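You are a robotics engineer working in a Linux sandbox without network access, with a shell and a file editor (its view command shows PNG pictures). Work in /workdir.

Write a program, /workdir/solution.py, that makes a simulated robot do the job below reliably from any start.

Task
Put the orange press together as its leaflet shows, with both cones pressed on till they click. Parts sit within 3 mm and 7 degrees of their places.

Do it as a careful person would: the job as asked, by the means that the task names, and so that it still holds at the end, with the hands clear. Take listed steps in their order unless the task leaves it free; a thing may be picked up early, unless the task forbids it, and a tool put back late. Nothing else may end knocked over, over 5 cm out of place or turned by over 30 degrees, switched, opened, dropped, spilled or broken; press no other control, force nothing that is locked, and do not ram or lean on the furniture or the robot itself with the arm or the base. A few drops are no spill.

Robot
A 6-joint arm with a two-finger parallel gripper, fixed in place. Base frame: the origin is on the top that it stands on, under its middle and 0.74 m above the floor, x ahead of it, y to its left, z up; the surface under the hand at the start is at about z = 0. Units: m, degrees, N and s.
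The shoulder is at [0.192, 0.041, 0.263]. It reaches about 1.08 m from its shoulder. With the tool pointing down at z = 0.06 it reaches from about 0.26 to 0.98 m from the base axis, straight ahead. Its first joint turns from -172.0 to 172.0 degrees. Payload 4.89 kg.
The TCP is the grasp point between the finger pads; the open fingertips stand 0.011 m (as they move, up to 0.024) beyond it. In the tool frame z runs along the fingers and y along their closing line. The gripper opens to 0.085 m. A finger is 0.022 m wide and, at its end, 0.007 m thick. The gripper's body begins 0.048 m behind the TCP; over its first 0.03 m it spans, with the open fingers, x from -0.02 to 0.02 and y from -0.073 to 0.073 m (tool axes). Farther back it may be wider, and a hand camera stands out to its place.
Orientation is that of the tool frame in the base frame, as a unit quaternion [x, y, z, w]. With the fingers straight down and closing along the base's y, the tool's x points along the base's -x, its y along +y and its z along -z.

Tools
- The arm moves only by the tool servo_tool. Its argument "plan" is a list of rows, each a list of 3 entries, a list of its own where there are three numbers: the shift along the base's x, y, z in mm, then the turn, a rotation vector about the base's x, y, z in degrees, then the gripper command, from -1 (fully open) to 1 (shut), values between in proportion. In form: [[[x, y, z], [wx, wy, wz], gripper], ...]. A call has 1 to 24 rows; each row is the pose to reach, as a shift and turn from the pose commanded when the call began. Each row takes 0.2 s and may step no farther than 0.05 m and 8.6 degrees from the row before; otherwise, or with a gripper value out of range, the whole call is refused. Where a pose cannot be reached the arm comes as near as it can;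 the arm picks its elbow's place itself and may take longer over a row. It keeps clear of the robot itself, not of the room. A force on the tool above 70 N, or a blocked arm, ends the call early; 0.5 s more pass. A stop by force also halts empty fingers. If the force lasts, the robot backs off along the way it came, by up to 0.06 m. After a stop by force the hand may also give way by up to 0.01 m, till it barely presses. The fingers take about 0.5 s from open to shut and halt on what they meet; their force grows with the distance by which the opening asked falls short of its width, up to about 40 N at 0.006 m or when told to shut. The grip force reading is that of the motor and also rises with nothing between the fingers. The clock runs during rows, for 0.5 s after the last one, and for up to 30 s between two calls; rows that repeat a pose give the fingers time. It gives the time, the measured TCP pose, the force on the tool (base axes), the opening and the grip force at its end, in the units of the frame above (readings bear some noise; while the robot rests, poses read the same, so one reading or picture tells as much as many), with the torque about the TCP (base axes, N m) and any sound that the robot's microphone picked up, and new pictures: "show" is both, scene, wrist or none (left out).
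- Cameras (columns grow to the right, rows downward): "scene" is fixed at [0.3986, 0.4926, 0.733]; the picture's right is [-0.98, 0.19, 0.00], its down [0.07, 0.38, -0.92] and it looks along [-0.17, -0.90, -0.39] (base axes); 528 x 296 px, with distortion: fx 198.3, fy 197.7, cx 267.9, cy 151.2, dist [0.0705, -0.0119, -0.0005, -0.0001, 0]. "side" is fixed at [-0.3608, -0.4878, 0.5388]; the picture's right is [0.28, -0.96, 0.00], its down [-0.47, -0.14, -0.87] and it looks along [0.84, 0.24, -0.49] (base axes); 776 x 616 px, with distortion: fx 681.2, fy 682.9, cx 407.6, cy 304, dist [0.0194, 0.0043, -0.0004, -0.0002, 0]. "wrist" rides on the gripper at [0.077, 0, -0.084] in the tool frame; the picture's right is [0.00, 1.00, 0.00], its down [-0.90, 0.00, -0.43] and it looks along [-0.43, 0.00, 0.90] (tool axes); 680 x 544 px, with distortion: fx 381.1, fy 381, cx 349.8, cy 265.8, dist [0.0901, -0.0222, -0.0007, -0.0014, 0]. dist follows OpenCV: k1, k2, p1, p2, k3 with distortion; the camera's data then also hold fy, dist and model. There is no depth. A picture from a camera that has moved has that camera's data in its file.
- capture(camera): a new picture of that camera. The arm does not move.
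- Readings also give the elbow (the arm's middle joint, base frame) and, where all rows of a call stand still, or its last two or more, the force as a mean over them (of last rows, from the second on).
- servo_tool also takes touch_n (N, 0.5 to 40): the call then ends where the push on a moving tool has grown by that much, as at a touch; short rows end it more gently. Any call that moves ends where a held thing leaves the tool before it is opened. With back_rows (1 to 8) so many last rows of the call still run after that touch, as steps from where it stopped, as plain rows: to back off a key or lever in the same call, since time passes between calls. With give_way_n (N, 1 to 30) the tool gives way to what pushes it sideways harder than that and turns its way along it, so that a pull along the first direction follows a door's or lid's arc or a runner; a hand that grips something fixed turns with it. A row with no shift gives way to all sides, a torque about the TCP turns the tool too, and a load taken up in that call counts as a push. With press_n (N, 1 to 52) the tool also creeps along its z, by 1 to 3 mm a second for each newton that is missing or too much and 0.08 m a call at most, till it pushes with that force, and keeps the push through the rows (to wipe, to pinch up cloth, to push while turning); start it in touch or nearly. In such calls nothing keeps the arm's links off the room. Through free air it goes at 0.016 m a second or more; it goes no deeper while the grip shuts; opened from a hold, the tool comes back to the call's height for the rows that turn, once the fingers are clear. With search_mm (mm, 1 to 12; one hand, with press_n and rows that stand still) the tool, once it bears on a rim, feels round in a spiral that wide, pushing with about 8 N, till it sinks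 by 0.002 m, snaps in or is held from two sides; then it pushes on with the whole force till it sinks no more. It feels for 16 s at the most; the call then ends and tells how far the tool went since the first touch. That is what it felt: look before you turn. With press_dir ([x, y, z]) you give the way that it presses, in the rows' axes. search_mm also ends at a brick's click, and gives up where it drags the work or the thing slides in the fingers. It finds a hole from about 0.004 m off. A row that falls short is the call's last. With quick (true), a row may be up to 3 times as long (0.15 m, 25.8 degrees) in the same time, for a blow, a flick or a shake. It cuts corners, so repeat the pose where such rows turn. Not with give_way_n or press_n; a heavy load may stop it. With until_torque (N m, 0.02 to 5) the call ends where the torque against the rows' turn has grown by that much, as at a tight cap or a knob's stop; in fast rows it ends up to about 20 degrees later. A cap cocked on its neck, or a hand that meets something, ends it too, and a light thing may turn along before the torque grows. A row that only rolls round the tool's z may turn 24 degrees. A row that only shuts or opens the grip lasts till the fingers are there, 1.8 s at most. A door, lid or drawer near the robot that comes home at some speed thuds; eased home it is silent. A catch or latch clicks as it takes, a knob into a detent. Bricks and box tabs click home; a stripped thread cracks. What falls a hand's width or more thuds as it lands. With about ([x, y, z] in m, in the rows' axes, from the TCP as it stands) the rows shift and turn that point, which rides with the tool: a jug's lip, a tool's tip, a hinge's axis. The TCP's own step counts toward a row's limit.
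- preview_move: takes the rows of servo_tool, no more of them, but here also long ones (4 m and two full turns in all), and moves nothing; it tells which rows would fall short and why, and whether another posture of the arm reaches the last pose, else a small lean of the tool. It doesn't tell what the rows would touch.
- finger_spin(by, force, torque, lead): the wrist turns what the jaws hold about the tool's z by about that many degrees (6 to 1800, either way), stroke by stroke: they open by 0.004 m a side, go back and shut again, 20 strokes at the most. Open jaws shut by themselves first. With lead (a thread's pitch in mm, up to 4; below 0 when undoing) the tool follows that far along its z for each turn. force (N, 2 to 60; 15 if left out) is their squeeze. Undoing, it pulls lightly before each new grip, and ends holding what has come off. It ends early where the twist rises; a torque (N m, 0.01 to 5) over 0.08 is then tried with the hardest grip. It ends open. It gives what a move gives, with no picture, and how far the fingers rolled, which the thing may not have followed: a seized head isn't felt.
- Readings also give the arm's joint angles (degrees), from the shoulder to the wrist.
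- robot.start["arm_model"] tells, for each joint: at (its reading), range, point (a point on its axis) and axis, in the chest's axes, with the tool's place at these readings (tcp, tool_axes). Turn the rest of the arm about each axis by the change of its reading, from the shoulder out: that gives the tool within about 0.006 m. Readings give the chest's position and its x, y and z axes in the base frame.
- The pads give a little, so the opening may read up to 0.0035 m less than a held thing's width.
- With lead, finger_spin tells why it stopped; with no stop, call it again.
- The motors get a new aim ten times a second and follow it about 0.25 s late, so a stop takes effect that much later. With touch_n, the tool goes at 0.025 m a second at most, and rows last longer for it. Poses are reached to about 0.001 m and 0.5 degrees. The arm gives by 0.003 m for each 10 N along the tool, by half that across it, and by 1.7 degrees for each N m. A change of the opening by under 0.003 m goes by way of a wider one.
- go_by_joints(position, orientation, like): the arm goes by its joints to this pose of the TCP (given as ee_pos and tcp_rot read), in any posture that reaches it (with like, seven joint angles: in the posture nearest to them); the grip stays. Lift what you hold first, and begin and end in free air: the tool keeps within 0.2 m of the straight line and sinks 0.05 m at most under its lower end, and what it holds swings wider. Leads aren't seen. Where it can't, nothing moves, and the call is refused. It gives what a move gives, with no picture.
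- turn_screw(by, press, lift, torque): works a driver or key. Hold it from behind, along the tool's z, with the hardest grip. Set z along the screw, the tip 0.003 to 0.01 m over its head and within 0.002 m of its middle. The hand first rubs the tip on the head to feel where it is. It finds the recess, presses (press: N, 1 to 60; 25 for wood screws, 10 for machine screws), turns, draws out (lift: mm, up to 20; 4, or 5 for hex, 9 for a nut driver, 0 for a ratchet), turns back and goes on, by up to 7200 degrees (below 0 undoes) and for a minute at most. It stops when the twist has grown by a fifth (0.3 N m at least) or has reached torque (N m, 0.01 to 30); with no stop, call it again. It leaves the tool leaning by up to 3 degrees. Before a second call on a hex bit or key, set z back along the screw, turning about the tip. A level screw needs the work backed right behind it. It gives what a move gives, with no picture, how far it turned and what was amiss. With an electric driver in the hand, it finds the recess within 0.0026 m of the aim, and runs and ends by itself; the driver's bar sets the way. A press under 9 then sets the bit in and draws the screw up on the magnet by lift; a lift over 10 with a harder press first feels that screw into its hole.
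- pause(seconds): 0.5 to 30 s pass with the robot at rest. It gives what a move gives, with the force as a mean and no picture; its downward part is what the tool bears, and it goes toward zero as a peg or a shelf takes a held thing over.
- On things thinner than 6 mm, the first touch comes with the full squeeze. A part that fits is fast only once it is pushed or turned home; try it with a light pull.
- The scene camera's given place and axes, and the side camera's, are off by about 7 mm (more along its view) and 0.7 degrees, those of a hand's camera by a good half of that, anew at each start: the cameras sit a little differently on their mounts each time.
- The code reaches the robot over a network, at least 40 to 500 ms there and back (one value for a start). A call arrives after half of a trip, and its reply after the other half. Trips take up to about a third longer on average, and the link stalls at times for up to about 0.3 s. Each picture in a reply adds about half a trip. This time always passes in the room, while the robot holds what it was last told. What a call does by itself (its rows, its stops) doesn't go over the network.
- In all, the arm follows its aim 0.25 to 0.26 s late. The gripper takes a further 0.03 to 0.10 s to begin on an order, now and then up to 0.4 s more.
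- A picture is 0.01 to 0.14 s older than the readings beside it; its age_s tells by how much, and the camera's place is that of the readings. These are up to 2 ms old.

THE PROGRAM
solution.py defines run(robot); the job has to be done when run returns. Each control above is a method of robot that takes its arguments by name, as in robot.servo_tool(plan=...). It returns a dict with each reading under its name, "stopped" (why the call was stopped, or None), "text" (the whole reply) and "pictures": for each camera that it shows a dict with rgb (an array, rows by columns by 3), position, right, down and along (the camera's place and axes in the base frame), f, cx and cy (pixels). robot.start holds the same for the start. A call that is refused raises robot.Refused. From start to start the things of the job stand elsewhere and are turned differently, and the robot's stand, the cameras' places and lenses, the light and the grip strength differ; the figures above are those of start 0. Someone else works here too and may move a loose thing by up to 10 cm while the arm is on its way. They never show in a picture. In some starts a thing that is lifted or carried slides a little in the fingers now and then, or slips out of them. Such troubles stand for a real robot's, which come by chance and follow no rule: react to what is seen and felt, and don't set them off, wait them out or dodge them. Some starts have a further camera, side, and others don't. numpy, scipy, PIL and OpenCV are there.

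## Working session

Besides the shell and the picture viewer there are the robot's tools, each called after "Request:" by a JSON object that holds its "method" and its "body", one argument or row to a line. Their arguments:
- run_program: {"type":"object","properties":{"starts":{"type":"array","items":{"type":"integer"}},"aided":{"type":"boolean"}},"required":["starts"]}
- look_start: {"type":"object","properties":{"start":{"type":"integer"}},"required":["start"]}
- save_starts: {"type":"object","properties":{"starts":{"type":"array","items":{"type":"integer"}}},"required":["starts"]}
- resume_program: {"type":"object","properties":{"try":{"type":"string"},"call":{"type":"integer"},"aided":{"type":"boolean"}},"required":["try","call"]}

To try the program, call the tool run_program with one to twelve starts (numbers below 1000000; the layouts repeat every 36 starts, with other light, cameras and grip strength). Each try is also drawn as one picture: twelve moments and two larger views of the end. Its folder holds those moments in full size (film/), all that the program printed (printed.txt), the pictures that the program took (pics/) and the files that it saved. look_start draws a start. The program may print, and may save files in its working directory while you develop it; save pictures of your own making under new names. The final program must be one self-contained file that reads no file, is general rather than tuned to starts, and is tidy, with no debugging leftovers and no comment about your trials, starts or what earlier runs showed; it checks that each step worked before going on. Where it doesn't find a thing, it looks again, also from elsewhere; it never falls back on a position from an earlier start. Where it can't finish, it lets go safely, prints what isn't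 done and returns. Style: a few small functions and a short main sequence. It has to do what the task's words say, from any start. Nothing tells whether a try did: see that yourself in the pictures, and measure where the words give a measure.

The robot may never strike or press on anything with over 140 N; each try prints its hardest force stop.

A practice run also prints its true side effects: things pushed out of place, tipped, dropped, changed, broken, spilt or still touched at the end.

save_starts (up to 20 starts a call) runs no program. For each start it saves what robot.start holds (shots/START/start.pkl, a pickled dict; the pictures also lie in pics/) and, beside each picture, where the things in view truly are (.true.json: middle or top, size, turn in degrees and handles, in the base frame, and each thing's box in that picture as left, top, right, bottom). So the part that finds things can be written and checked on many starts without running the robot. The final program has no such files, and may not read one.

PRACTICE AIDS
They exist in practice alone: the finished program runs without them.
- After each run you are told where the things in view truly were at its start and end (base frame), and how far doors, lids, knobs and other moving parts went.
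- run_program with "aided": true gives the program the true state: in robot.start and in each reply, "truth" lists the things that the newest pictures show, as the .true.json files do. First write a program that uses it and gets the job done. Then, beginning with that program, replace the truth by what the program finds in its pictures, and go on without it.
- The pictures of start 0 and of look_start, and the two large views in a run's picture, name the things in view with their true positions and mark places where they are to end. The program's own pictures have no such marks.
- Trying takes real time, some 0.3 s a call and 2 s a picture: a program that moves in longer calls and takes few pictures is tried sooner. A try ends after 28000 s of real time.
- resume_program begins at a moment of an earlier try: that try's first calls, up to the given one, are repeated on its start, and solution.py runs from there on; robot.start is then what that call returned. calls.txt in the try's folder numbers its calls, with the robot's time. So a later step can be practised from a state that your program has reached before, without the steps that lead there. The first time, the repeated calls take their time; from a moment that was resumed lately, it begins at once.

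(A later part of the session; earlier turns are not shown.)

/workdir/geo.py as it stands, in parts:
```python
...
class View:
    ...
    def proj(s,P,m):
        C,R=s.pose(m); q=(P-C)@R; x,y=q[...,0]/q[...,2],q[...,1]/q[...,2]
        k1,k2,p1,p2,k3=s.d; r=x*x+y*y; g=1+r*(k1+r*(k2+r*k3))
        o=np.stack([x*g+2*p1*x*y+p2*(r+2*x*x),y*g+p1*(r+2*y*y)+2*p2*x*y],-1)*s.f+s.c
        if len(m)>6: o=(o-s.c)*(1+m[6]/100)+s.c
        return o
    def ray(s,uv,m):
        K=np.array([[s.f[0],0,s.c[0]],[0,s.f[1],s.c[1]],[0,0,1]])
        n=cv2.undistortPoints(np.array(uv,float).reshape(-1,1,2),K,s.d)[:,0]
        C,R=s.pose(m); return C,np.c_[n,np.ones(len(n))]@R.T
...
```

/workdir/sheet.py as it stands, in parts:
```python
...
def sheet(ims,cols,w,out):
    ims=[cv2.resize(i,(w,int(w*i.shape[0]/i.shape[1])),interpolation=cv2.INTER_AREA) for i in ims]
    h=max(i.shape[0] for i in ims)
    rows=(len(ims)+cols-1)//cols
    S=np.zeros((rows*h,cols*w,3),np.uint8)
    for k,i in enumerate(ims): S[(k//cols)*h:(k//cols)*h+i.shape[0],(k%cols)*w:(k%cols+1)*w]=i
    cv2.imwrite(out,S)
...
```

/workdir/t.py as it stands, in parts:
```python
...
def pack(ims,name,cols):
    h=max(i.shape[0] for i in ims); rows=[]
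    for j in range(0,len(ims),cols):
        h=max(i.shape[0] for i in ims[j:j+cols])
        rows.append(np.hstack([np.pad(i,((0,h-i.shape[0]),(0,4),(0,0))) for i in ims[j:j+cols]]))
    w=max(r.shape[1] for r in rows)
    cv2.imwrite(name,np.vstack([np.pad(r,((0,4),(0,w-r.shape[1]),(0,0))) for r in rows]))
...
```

View /workdir/p0.png

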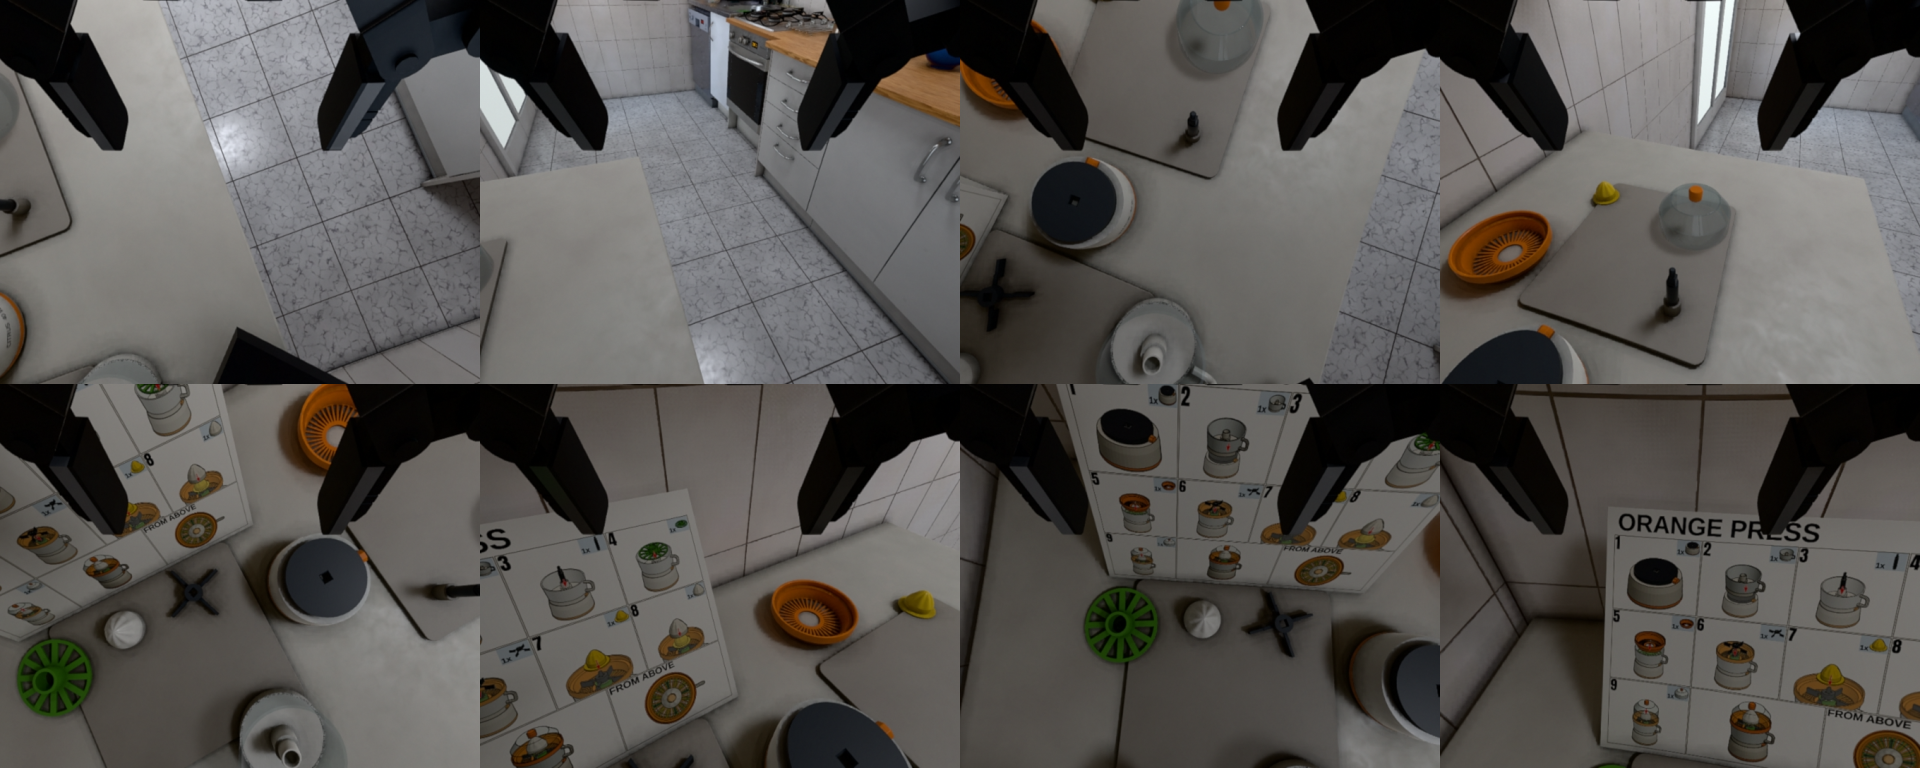

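View /workdir/runs/010_start29/film/11_45s.png

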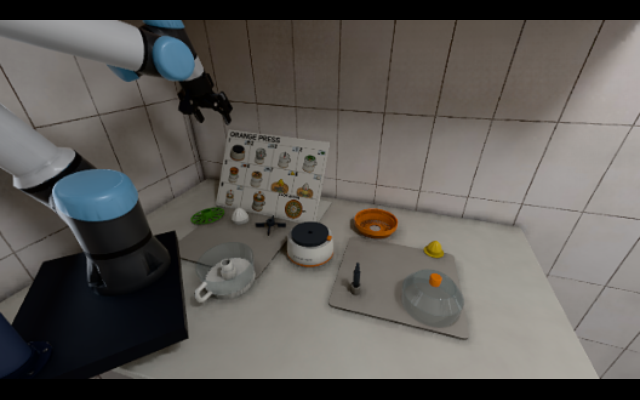

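```bash
cd /workdir; cat > t3.py <<'E'
from t import *
ims=[]
for s in (0,2):
    d=pickle.load(open(f'shots/{s}/start.pkl','rb')); v=View(d['pictures']['scene'])
    im=cv2.resize(v.rgb[:,:,::-1],None,fx=3,fy=3,interpolation=cv2.INTER_CUBIC)
    for y,z,c in [(-0.45,0.65,(0,0,255)),(-0.45,0.70,(0,255,0)),(-0.68,0.65,(255,0,0)),(-0.68,0,(255,0,0))]:
        for x in np.arange(0,1.2,0.1):
            u=v.proj(np.array([x,y,z]),np.zeros(6))*3+1; cv2.circle(im,tuple(u.astype(int)),2,c,-1)
    ims.append(im[100:700,200:1100])
o=pickle.load(open('runs/010_start29/scan.pkl','rb'))
v=View(o[0]['pictures']['wrist'])
for z in (0.05,0.08,0.1): 
    C,r=v.ray([[680-238*680/480,544-328*680/480]],np.zeros(6)); print(z,C+r[0]*(z-C[2])/r[0,2])
o=pickle.load(open('runs/006_start3/survey.pkl','rb'))
m=np.array([-0.2,2.89,-15.75,-0.48,-0.25,0.45])
A=[];b=[]
for k,u,w in [(('cover',-90,8),428,1566-1100),(('cover',-90,58),1087-640,1551-1100)]:
    v=View(o[k]['pictures']['wrist']); uv=[679-(90+u/1.28),543-(70+w/1.28)]
    C,r=v.ray([uv],m); r=r[0]/np.linalg.norm(r[0]); P=np.eye(3)-np.outer(r,r); A.append(P); b.append(P@C)
print(np.linalg.lstsq(np.vstack(A),np.concatenate(b),rcond=None)[:2])
pack(ims,'a.png',2)
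E
python3 t3.py
```

```text
0.05 [ 0.14979268 -0.20792958  0.05      ]
0.08 [ 0.15480806 -0.21774935  0.08      ]
0.1 [ 0.15815165 -0.22429586  0.1       ]
(array([ 0.15149612, -0.21953931,  0.0901939 ]), array([3.02578153e-05]))
```

View /workdir/a.png

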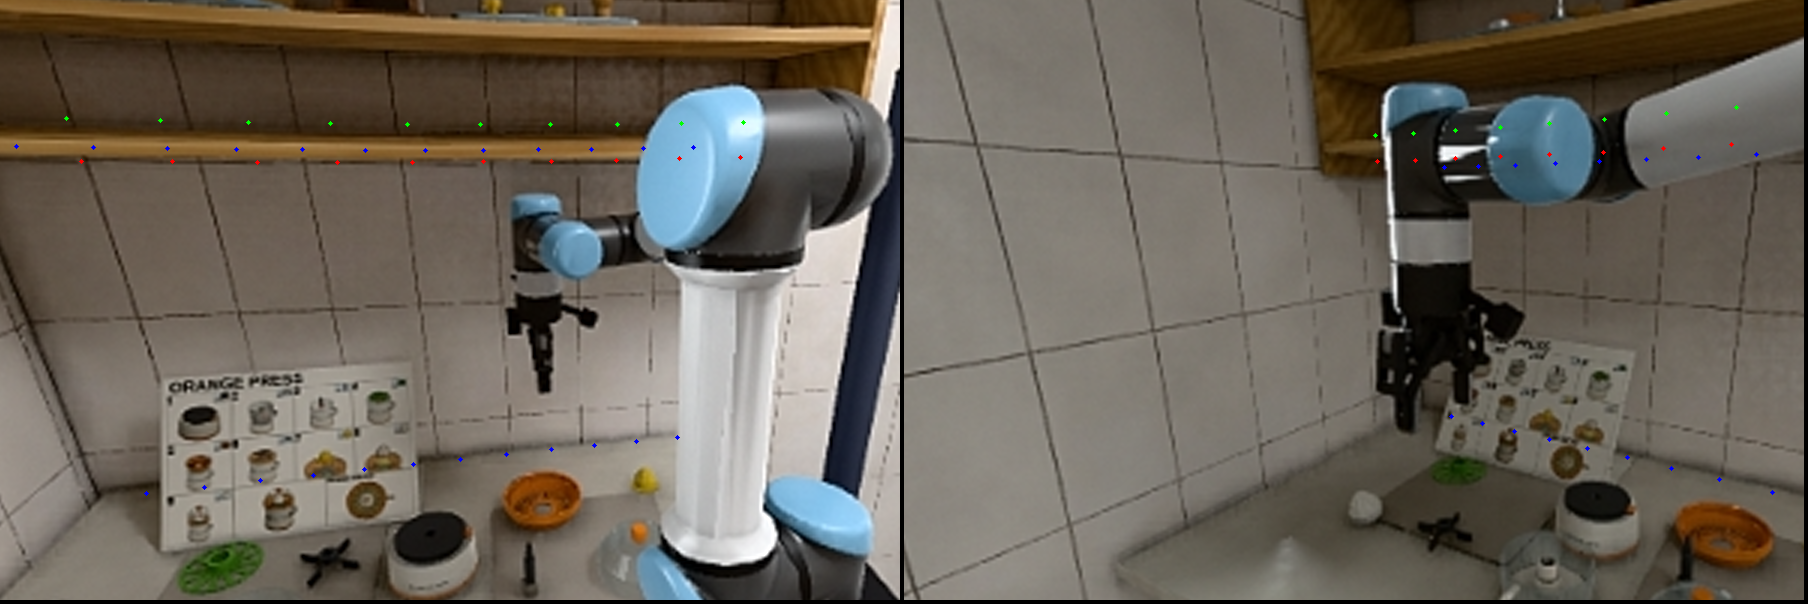

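```bash
cd /workdir && ls && ls runs && cat lib0.py && cat geo.py && cat aided1.py
```

```text
__pycache__
a.png
aided1.py
cal1.py
cal2.py
geo.py
l0.png
l1.png
lib0.py
m3.npy
p0.png
p1.png
p2.png
pics
runs
s_side.png
s_wrist.png
sheet.py
shots
solution.py
start0
t.py
t2.py
t3.py
tab.py
tab.txt
v1.py
v2.py
002_start1
004_start13
005_start13
006_start3
007_start3
008_start3
009_start3
010_start29
import numpy as np, cv2
from scipy.spatial.transform import Rotation as Rot
CAM_P=np.array([0.077,0,-0.084])
CAM_R=np.array([[0,1,0],[-0.9023,0,-0.431],[-0.431,0,0.9023]]).T
class Arm:
    def __init__(s,robot):
        s.r=robot; s.last=robot.start; s.g=-1
    @property
    def p(s): return np.array(s.last['ee_pos'],float)
    @property
    def R(s): return Rot.from_quat(s.last['tcp_rot']).as_matrix()
    def rows(s,rows,**k):
        s.last=s.r.servo_tool(plan=rows,**k); return s.last
    def move(s,p,R=None,g=None,step=0.04,turn=8,hold=0,**k):
        if g is not None: s.g=g
        d=np.array(p)-s.p
        w=np.zeros(3) if R is None else Rot.from_matrix(R@s.R.T).as_rotvec(degrees=True)
        n=max(1,int(np.ceil(max(np.linalg.norm(d)/step,np.linalg.norm(w)/turn))))
        done=0
        while done<n:
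            m=min(24-hold,n-done); done+=m
            rows=[[list(map(float,d*1000*(i+1)/n)),list(map(float,w*(i+1)/n)),s.g] for i in range(m)]
            kk=dict(k)
            if done<n: kk.pop('show',None)
            else: rows+=[rows[-1]]*hold
            s.rows(rows,**kk)
            if s.last['stopped']:
                print('stopped',s.last['stopped']); break
        return s.last
    def grip(s,g,**k):
        s.g=g; return s.rows([[[0,0,0],[0,0,0],g]],**k)
    def look(s,eye,target,right,**k):
        a=np.array(target,float)-eye; a/=np.linalg.norm(a)
        r=np.array(right,float); r-=a*(r@a); r/=np.linalg.norm(r)
        C=np.array([r,np.cross(a,r),a]).T
        R=C@CAM_R.T
        return s.move(np.array(eye)-R@CAM_P,R,hold=2,show='wrist',**k)
    def say(s,t=''):
        l=s.last; print(t,'p',l['ee_pos'],'F',l['wrist_force'],'M',l['moment'],'w',l['width'],l['gripper_force'],l['stopped'], {k:v for k,v in l.items() if 'sound' in k})
def down(yaw):
    "tool down; yaw 0: closing along y, camera toward -x"
    return Rot.from_euler('z',yaw,degrees=True).as_matrix()@np.diag([-1.,1,-1])
import numpy as np, cv2, pickle
from scipy.spatial.transform import Rotation as Rot
from scipy.optimize import least_squares
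from scipy.ndimage import map_coordinates
class View:
    def __init__(s,pic):
        s.pic=pic; s.rgb=pic['rgb']
        s.C0=np.array(pic['position'],float)
        s.R0=Rot.from_matrix(np.array([pic['right'],pic['down'],pic['along']]).T).as_matrix()
        s.f=np.array([pic['f'],pic.get('fy',pic['f'])]); s.c=np.array([pic['cx'],pic['cy']]); s.d=np.array(pic['dist'])
        s.img=cv2.GaussianBlur(np.log(s.rgb.astype(np.float32)+12),(0,0),0.7)
    def pose(s,m):
        return s.C0+s.R0@m[:3]/1000, s.R0@Rot.from_rotvec(m[3:6],degrees=True).as_matrix()
    def proj(s,P,m):
        C,R=s.pose(m); q=(P-C)@R; x,y=q[...,0]/q[...,2],q[...,1]/q[...,2]
        k1,k2,p1,p2,k3=s.d; r=x*x+y*y; g=1+r*(k1+r*(k2+r*k3))
        o=np.stack([x*g+2*p1*x*y+p2*(r+2*x*x),y*g+p1*(r+2*y*y)+2*p2*x*y],-1)*s.f+s.c
        if len(m)>6: o=(o-s.c)*(1+m[6]/100)+s.c
        return o
    def ray(s,uv,m):
        K=np.array([[s.f[0],0,s.c[0]],[0,s.f[1],s.c[1]],[0,0,1]])
        n=cv2.undistortPoints(np.array(uv,float).reshape(-1,1,2),K,s.d)[:,0]
        C,R=s.pose(m); return C,np.c_[n,np.ones(len(n))]@R.T
    def edges(s,uv,n,w):
        t=np.arange(-w-1,w+1.01,0.5)
        tn=n[:,::-1]*[1,-1]
        prof=0
        for a in (-1,0,1):
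            q=(uv[:,None]+t[None,:,None]*n[:,None]+a*tn[:,None]).astype(np.float32)
            prof=prof+cv2.remap(s.img,q[...,0],q[...,1],cv2.INTER_LINEAR)/3
        g=np.linalg.norm(prof[:,2:]-prof[:,:-2],axis=2); t=t[1:-1]
        pk=(g[:,1:-1]>=g[:,2:])&(g[:,1:-1]>g[:,:-2])
        k=np.argmax(g[:,1:-1]*pk*np.exp(-(t[1:-1]/w)**2),1)+1; i=np.arange(len(k))
        a,b,c=g[i,k-1],g[i,k],g[i,k+1]
        off=t[k]+0.25*np.clip((a-c)/np.minimum(a-2*b+c,-1e-9),-1,1)
        return off,b*pk[i,k-1]
def circ(r,z,a):
    return np.c_[r*np.cos(a),r*np.sin(a),np.full(len(a),z)]
def plane(v,m,o,ex,ey,x0,x1,y0,y1,ppm=8,gam=0.6,grid=5):
    xs=np.arange(x0,x1,1/ppm); ys=np.arange(y1,y0,-1/ppm)
    P=o+(xs[None,:,None]*ex+ys[:,None,None]*ey)/1000
    q=v.proj(P,m).astype(np.float32)
    im=cv2.remap(v.rgb[:,:,::-1].copy(),q[...,0],q[...,1],cv2.INTER_CUBIC).astype(float)
    im=(255*np.clip(im/np.percentile(im,99.5),0,1)**gam).astype(np.uint8)
    for x in range(int(np.ceil(x0/grid))*grid,int(x1),grid):
        for y in range(int(np.ceil(y0/grid))*grid,int(y1),grid):
            cv2.circle(im,(int((x-x0)*ppm),int((y1-y)*ppm)),2 if x%10==0 and y%10==0 else 1,(255,0,0),-1)
        if x%10==0: cv2.putText(im,str(x),(int((x-x0)*ppm)-8,im.shape[0]-4),0,0.4,(0,0,255),1)
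    for y in range(int(np.ceil(y0/10))*10,int(y1),10): cv2.putText(im,str(y),(2,int((y1-y)*ppm)+4),0,0.4,(0,0,255),1)
    return im
def finger_mask(v):
    g=v.rgb.max(2)
    M=np.zeros(g.shape,np.uint8)
    cv2.fillPoly(M,[np.array([[192,330],[240,330],[240,390],[190,520],[190,544],[0,544],[0,455],[100,430]]),np.array([[470,330],[520,330],[610,430],[680,455],[680,544],[520,544],[520,520],[470,390]])],1)
    M[:6]=1;M[-6:]=1;M[:,:6]=1;M[:,-6:]=1
    return M
def free(v,uv):
    if not hasattr(v,'M'): v.M=finger_mask(v)
    return v.M[np.clip(uv[:,1],0,543).astype(int),np.clip(uv[:,0],0,679).astype(int)]==0
import sys; sys.path.insert(0,'/workdir')
from lib0 import *
import pickle
def G(w): return 1-2*w/85
def tip(w): return min(24,11+np.sqrt(57**2-(w/2-5.4)**2)-43.3)
def run(robot):
    a=Arm(robot); out={}
    T={t['name']:t for t in robot.start['truth']}
    def shot(n): out[n]=dict(a.rows([[[0,0,0],[0,0,0],a.g]],show='wrist'))
    def fine(p,R):
        for i in range(3):
            a.move(p,R,hold=1)
            e=(a.p-p)*1000; w=Rot.from_matrix(a.R@R.T).as_rotvec(degrees=True)
            print('   err',e.round(2),w.round(2))
            if np.linalg.norm(e)<0.3: break
    def descend(z,force,step=1):
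        while a.p[2]*1000>z+0.5:
            n=min(24,int(np.ceil((a.p[2]*1000-z)/step)))
            a.rows([[[0,0,-step*(i+1)],[0,0,0],a.g] for i in range(n)],touch_n=force); a.say('  down')
            if a.last['stopped']: break
    M=np.array([535.6,-232.4]); my=175
    def do(name,xy,z0,ztip,w,wopen,yaw,yaw2,zplace,off=0,force=6):
        print('==',name)
        R=down(yaw); R2=down(yaw2)
        p=np.r_[xy,z0+ztip+tip(w)]+R[:,1]*off
        a.move([*a.p[:2],0.28],g=a.g); a.move([p[0]/1000,p[1]/1000,0.22],R,g=G(wopen))
        a.move(p/1000+[0,0,0.05],R); shot(name+'_pre'); fine(p/1000,R)
        a.grip(1); a.say('gripped'); shot(name+'_grip')
        a.move([*a.p[:2],0.30],step=0.02,hold=3); a.say('lifted')
        q=np.r_[M,zplace+ztip+tip(w)]+R2[:,1]*off
        a.move([q[0]/1000,q[1]/1000,0.30],R2,step=0.03); shot(name+'_held')
        h={'spindle':75,'large':45}.get(name,30)
        fine((q+[0,0,h])/1000,R2); shot(name+'_over')
        descend(q[2]-10,force)
        print('base at',a.p[2]*1000-ztip-tip(w))
        if name in('small','large'):
            for f in (10,20,30):
                a.rows([[[0,0,0],[0,0,0],1]]*8,press_n=f); a.say('press %d'%f); print('base at',a.p[2]*1000-ztip-tip(w))
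            print(a.last['text'])
            a.move(a.p+[0,0,0.0001]); 
            a.rows([[[0,0,8],[0,0,0],1]]); a.say()
        a.grip(G(wopen)); a.say('open')
        a.move([*a.p[:2],0.28]); shot(name+'_done')
        for t in a.last['truth']:
            if name in t['name'] or 'motor' in t['name']: print(t)
    do('jug',[764.8,-242.5],8,48,26,50,-69,-85+(-10),70)
    do('spindle',[377.8,-277],8,70.5,11,40,0,-5,68)
    do('disc',[882,-417],8,6,37,65,0,-5,113)
    do('basket',[352.4,-428.7],8,30,3,25,0,-5,117,off=71)
    do('sweeper',[716.6,-425.7],8,16,28,50,21,-5,126)
    do('small',[312.2,-293.4],8,4.5,42,62,0,-5,152)
    do('large',[924,-252],8,2,57,80,0,-5,155)
    do('cover',[198.5,-291.5],8,73,24,50,-90,-90,146)
    pickle.dump(out,open('a1.pkl','wb'))
```

```bash
cd /workdir && cat cal2.py && cat t.py && cat sheet.py && head -40 tab.txt
```

```text
from geo import *
np.set_printoptions(suppress=True,linewidth=200)
o=pickle.load(open('runs/006_start3/survey.pkl','rb'))
V={k:View(l['pictures']['wrist']) for k,l in o.items()}
C=[('motor',(535,-232),55.8,80,1),('basket',(352,-428),72.5,47,1),('basket',(352,-428),19.6,10.5,-1),('disc',(882,-417),57,11,1),('small',(312,-293),28.5,11,0)]
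names=list(dict.fromkeys(c[0] for c in C))
x=np.r_[np.zeros(7),np.zeros(2*len(names)),np.array([c[2:4] for c in C],float).ravel()]
x[:6]=[-.7,2,-11.8,-.7,-.1,0]
x0=x.copy()
def pts(x,j,a):
    n,xy,_,_,_=C[j]; k=7+2*names.index(n); r,z=x[7+2*len(names)+2*j:][:2]
    return (circ(r,z,a)+np.r_[np.array(xy)+x[k:k+2],0])/1000
for w in (6,6,4,4,3,2,2):
    obs=[]
    for j,c in enumerate(C):
        for k,v in V.items():
            a=np.linspace(0,2*np.pi,120,endpoint=False)
            e=v.C0*1000-np.r_[c[1],c[3]]
            el=np.degrees(np.arctan2(np.hypot(*e[:2]),e[2]))
            if el>62 or -e@v.R0[:,2]<0.6*np.linalg.norm(e): continue
            if c[4]==1: keep=np.cos(a)*e[0]+np.sin(a)*e[1]<c[2]
            elif c[4]==-1: keep=(np.cos(a)*e[0]+np.sin(a)*e[1]>-c[2])&(el<50)
            else: keep=(np.cos(a)*e[0]+np.sin(a)*e[1]<c[2])&(el<25)
            a=a[keep]
            if not len(a): continue
            a=a[free(v,v.proj(pts(x,j,a),x[:7]))]
            if len(a)<10: continue
            uv=v.proj(pts(x,j,a),x[:7]); t=v.proj(pts(x,j,a+1e-3),x[:7])-uv; n=t[:,::-1]*[1,-1]; n/=np.linalg.norm(n,axis=1)[:,None]
            off,st=v.edges(uv,n,w); g=st>0.05
            obs.append((j,v,a[g],(uv+off[:,None]*n)[g],n[g],k))
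    def res(x): return np.concatenate([((v.proj(pts(x,j,a),x[:7])-q)*n).sum(1) for j,v,a,q,n,k in obs]+[(x[7:7+2*len(names)])/2,[x[6]*.01]])
    x=least_squares(res,x,loss='cauchy',f_scale=w/6).x
    print(w,np.round(x,2),np.median(abs(res(x))))
for j,v,a,q,n,k in obs:
    r=((v.proj(pts(x,j,a),x[:7])-q)*n).sum(1); print(k,j,len(a),np.round(np.median(r),2),np.round(np.median(abs(r)),2))
np.save('m3.npy',x[:6])
for s in range(0,36,3):
    d=pickle.load(open(f'shots/{s}/start.pkl','rb')); p=d['pictures']['wrist']; R=Rot.from_quat(d['tcp_rot']).as_matrix()
    print(s,np.round((p['position']-d['ee_pos'])@R*1000,1),np.round(p['along']@R,3),p['f'],p['fy'],p['cx'],p['cy'],p['dist'],d['arm_model']['point'][0],d['arm_model']['range'][0])
from geo import *
o=pickle.load(open('runs/006_start3/survey.pkl','rb'))
V={k:View(l['pictures']['wrist']) for k,l in o.items()}
m=np.array([-0.2,2.89,-15.75,-0.48,-0.25,0.45,1.48])
def side(k,c,r,z1,ppm):
    v=V[k]; c=np.array(c)/1000; d=c-v.pose(m)[0]; d[2]=0; d/=np.linalg.norm(d)
    return plane(v,m,c,np.cross(d,[0,0,1]),np.array([0,0,1.]),-r,r,-15,z1,ppm)
def top(k,c,r,ppm,yaw=0):
    R=Rot.from_euler('z',yaw,degrees=True).as_matrix()
    return plane(V[k],m,np.array(c)/1000,R[:,0],R[:,1],-r,r,-r,r,ppm)
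def pack(ims,name,cols):
    h=max(i.shape[0] for i in ims); rows=[]
    for j in range(0,len(ims),cols):
        h=max(i.shape[0] for i in ims[j:j+cols])
        rows.append(np.hstack([np.pad(i,((0,h-i.shape[0]),(0,4),(0,0))) for i in ims[j:j+cols]]))
    w=max(r.shape[1] for r in rows)
    cv2.imwrite(name,np.vstack([np.pad(r,((0,4),(0,w-r.shape[1]),(0,0))) for r in rows]))
if __name__=='__main__':
  pack([side(('spindle',-90,58),(378,-277,8),22,105,7),side(('small',-90,58),(312.2,-293.4,8),35,50,9),side(('large',0,58),(924,-252,8),35,60,9),
      side(('sweeper',-90,58),(717,-425,8),25,45,10),side(('disc',-90,58),(882,-417,8),30,35,10),top(('sweeper',-90,8),(717,-425,34),25,10,-159)],'a.png',3)
import cv2,numpy as np,pickle,sys
def sheet(ims,cols,w,out):
    ims=[cv2.resize(i,(w,int(w*i.shape[0]/i.shape[1])),interpolation=cv2.INTER_AREA) for i in ims]
    h=max(i.shape[0] for i in ims)
    rows=(len(ims)+cols-1)//cols
    S=np.zeros((rows*h,cols*w,3),np.uint8)
    for k,i in enumerate(ims): S[(k//cols)*h:(k//cols)*h+i.shape[0],(k%cols)*w:(k%cols+1)*w]=i
    cv2.imwrite(out,S)
if __name__=='__main__':
    for c,ss,cols,w,o in [('side',[2,6,9,14,20,23,27,29,35],3,600,'s_side.png'),('wrist',[2,6,9,14,20,23,27,29,35],3,560,'s_wrist.png')]:
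        ims=[]
        for s in ss:
            i=cv2.imread(f'shots/{s}/pics/000_{c}.png'); cv2.putText(i,str(s),(10,30),0,1,(0,0,255),2); ims.append(i)
        sheet(ims,cols,w,o)
['drive spindle', 'dust cover', 'juice jug', 'large cone', 'orange press leaflet', 'parts board', 'press motor', 'pulp disc', 'pulp sweeper', 'small cone', 'strainer basket']
drive spindle
   0 [0.375, -0.249, 0.056] [0.017, 0.017, 0.096] 180.0 0 [0.008, 0.104] 
   1 [0.365, -0.267, 0.056] [0.017, 0.017, 0.096] -179.0 0 [0.008, 0.104] 
   2 [0.366, -0.266, 0.056] [0.017, 0.017, 0.096] -180.0 0 [0.008, 0.104] 
   3 [0.378, -0.277, 0.056] [0.017, 0.017, 0.096] 180.0 0 [0.008, 0.104] 
   4 [0.367, -0.252, 0.056] [0.017, 0.017, 0.096] -178.0 0 [0.008, 0.104] 
   5 [0.331, -0.271, 0.056] [0.017, 0.017, 0.096] 176.0 0 [0.008, 0.104] 
   6 [0.375, -0.272, 0.056] [0.017, 0.017, 0.096] 178.0 0 [0.008, 0.104] 
   7 [0.315, -0.269, 0.056] [0.017, 0.017, 0.096] -179.0 0 [0.008, 0.104] 
   8 [0.372, -0.269, 0.056] [0.017, 0.017, 0.096] 175.0 0 [0.008, 0.104] 
   9 [0.317, -0.22, 0.056] [0.017, 0.017, 0.096] 179.0 0 [0.008, 0.104] 
   10 [0.36, -0.224, 0.056] [0.017, 0.017, 0.096] -176.0 0 [0.008, 0.104] 
   11 [0.367, -0.26, 0.056] [0.017, 0.017, 0.096] -179.0 0 [0.008, 0.104] 
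   12 [0.379, -0.275, 0.056] [0.017, 0.017, 0.096] 177.0 0 [0.008, 0.104] 
   13 [0.378, -0.255, 0.056] [0.017, 0.017, 0.096] 179.0 0 [0.008, 0.104] 
   14 [0.373, -0.275, 0.056] [0.017, 0.017, 0.096] -179.0 0 [0.008, 0.104] 
   15 [0.376, -0.267, 0.056] [0.017, 0.017, 0.096] 178.0 0 [0.008, 0.104] 
   16 [0.364, -0.244, 0.056] [0.017, 0.017, 0.096] -175.0 0 [0.008, 0.104] 
   17 [0.372, -0.232, 0.056] [0.017, 0.017, 0.096] 176.0 0 [0.008, 0.104] 
   18 [0.361, -0.22, 0.056] [0.017, 0.017, 0.096] -177.0 0 [0.008, 0.104] 
   19 [0.375, -0.249, 0.056] [0.017, 0.017, 0.096] -180.0 0 [0.008, 0.104] 
   20 [0.27, -0.267, 0.056] [0.017, 0.017, 0.096] -178.0 0 [0.008, 0.104] 
   21 [0.374, -0.244, 0.056] [0.017, 0.017, 0.096] 179.0 0 [0.008, 0.104] 
   22 [0.363, -0.237, 0.056] [0.017, 0.017, 0.096] -176.0 0 [0.008, 0.104] 
   23 [0.429, 0.093, 0.056] [0.017, 0.017, 0.096] -136.0 0 [0.008, 0.104] 
   24 [0.381, -0.29, 0.056] [0.017, 0.017, 0.096] 178.0 0 [0.008, 0.104] 
   25 [0.39, -0.218, 0.056] [0.017, 0.017, 0.096] -179.0 0 [0.008, 0.104] 
   26 [0.375, -0.249, 0.056] [0.017, 0.017, 0.096] -180.0 0 [0.008, 0.104] 
   27 [0.38, 0.06, 0.056] [0.017, 0.017, 0.096] -132.0 0 [0.008, 0.104] 
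   28 [0.363, -0.272, 0.056] [0.017, 0.017, 0.096] -179.0 0 [0.008, 0.104] 
   29 [0.532, -0.224, 0.056] [0.017, 0.017, 0.096] -43.0 0 [0.008, 0.104] 
   30 [0.373, -0.297, 0.056] [0.017, 0.017, 0.096] 175.0 0 [0.008, 0.104] 
   31 [0.36, -0.212, 0.056] [0.017, 0.017, 0.096] -177.0 0 [0.008, 0.104] 
   32 [0.371, -0.295, 0.056] [0.017, 0.017, 0.096] 177.0 0 [0.008, 0.104] 
   33 [0.375, -0.249, 0.056] [0.017, 0.017, 0.096] -180.0 0 [0.008, 0.104] 
   34 [0.317, -0.193, 0.056] [0.017, 0.017, 0.096] 178.0 0 [0.008, 0.104] 
   35 [0.415, 0.039, 0.056] [0.017, 0.017, 0.096] -135.0 0 [0.008, 0.104] 
dust cover
   0 [0.195, -0.264, 0.053] [0.136, 0.136, 0.089] 180.0 0 [0.008, 0.097] 
```

View /workdir/start0/pics/000_side.png

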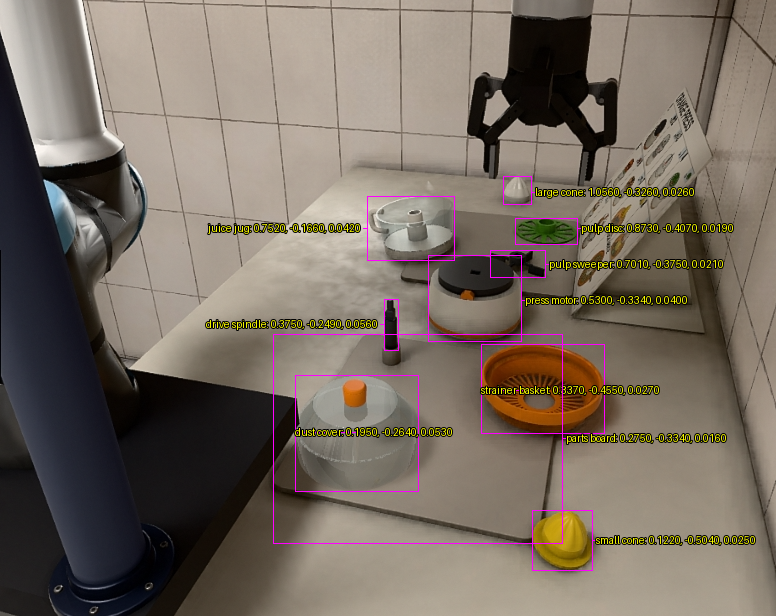

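```bash
cd /workdir && cat > c1.py <<'E'
import pickle,cv2,numpy as np
from sheet import sheet
o=pickle.load(open('runs/010_start29/scan.pkl','rb'))
print(type(o), list(o.keys()) if isinstance(o,dict) else len(o))
L=list(o.values()) if isinstance(o,dict) else o
ims=[l['pictures']['wrist']['rgb'][:,:,::-1].copy() for l in L]
sheet(ims,3,560,'a.png')
o=pickle.load(open('runs/006_start3/survey.pkl','rb')); print(list(o.keys()))
d=pickle.load(open('shots/3/start.pkl','rb')); print(d.keys()); print(d['arm_model']); print(d['text'][:1500])
E
python3 c1.py; cat shots/3/pics/000_side.true.json | head -c 3000
```

```text
<class 'list'> 8
[('motor', 0, 8), ('motor', 0, 58), ('motor', -90, 35), ('jug', 0, 8), ('jug', 0, 58), ('jug', -90, 35), ('large', 0, 8), ('large', 0, 58), ('large', -90, 35), ('disc', -90, 8), ('disc', -90, 58), ('disc', -45, 35), ('sweeper', -90, 8), ('sweeper', -90, 58), ('sweeper', -45, 35), ('basket', -90, 8), ('basket', -90, 58), ('basket', 0, 35), ('spindle', -90, 8), ('spindle', -90, 58), ('spindle', -180, 35), ('small', -90, 8), ('small', -90, 58), ('small', 0, 35), ('cover', -90, 8), ('cover', -90, 58), ('cover', -180, 35)]
dict_keys(['stopped', 'text', 'time', 'ee_pos', 'tcp_rot', 'wrist_force', 'moment', 'width', 'gripper_force', 'joint angles', 'elbow', 'chest position', 'chest axes', 'pictures', 'arm_model'])
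{'at': [-6.07, 12.26, 0.0, 91.09, 103.33, 90.01, -6.06], 'range': [[-170.0, 170.0], [-95.0, 112.0], [0.0, 0.0], [2.0, 164.0], [-66.0, 273.0], [-170.0, 170.0], [-175.0, 175.0]], 'point': [[0.06, 0.0, 0.0], [0.0746, 0.1372, 0.0], [0.0746, 0.1372, 0.0], [0.1505, -0.0026, 0.4153], [0.5297, -0.0429, 0.3249], [0.5432, 0.0834, 0.3249], [0.6426, 0.0728, 0.2248]], 'axis': [[0.0, 0.0, 1.0], [0.1058, 0.9944, 0.0], [0.0, 0.0, 0.0], [0.1058, 0.9944, 0.0], [-0.1058, -0.9944, 0.0], [-0.9944, 0.1058, 0.0003], [-0.0003, -0.0002, -1.0]], 'slides': [False, False, False, False, False, False, False], 'tcp': [0.6425, 0.0727, 0.0828], 'tool_axes': [[-1.0, 0.0002, 0.0003], [0.0002, 1.0, -0.0002], [-0.0003, -0.0002, -1.0]]}
time: 0.0
ee_pos: [0.6425, 0.0727, 0.3458]
tcp_rot: [0.0, 1.0, 0.0, 0.0]
wrist_force: [-0.2, 0.3, -0.3]
moment: [0.01, -0.03, -0.06]
width: 0.0851
gripper_force: 0.1
joint angles: [-6.1, 12.3, 0.0, 91.1, 103.3, 90.0, -6.1]
elbow: [0.1497, -0.0029, 0.6774]
chest position: [-0.0, -0.0, 0.263]
chest axes: [[1.0, 0.0, 0.0], [0.0, 1.0, 0.0], [0.0, 0.0, 1.0]]
{"time_s": 0.0, "things": [{"name": "press motor", "centre": [0.535, -0.232, 0.04], "size": [0.142, 0.142, 0.08], "yaw": 175.0, "tilt": 0, "foot_top_z": [0.0, 0.08], "box": [404, 306, 521, 411]}, {"name": "juice jug", "centre": [0.748, -0.249, 0.044], "size": [0.176, 0.14, 0.072], "yaw": -159.0, "tilt": 0, "foot_top_z": [0.008, 0.08], "box": [472, 245, 572, 326]}, {"name": "drive spindle", "centre": [0.378, -0.277, 0.056], "size": [0.017, 0.017, 0.096], "yaw": 180.0, "tilt": 0, "foot_top_z": [0.008, 0.104], "box": [448, 372, 465, 439]}, {"name": "pulp disc", "centre": [0.882, -0.417, 0.019], "size": [0.114, 0.114, 0.021], "yaw": -179.0, "tilt": 0, "foot_top_z": [0.008, 0.029], "box": [612, 278, 693, 311]}, {"name": "strainer basket",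 "centre": [0.352, -0.428, 0.027], "size": [0.145, 0.145, 0.039], "yaw": 180.0, "tilt": 0, "foot_top_z": [0.008, 0.047], "box": [520, 426, 684, 545]}, {"name": "pulp sweeper", "centre": [0.717, -0.425, 0.021], "size": [0.104, 0.104, 0.026], "yaw": -159.0, "tilt": 0, "foot_top_z": [0.008, 0.034], "box": [604, 315, 684, 360]}, {"name": "dust cover", "centre": [0.198, -0.291, 0.053], "size": [0.136, 0.136, 0.089], "yaw": 180.0, "tilt": 0, "foot_top_z": [0.008, 0.097], "box": [319, 471, 485, 630]}, {"name": "small cone", "centre": [0.312, -0.293, 0.029], "size": [0.057, 0.057, 0.041], "yaw": 178.0, "tilt": 0, "foot_top_z": [0.008, 0.049], "box": [419, 456, 479, 513]}, {"name": "large cone", "centre": [0.924, -0.252, 0.034], "size": [0.057, 0.057, 0.051], "yaw": -6.0, "tilt": 0, "foot_top_z": [0.008, 0.059], "box": [532, 241, 568, 278]}]}
```

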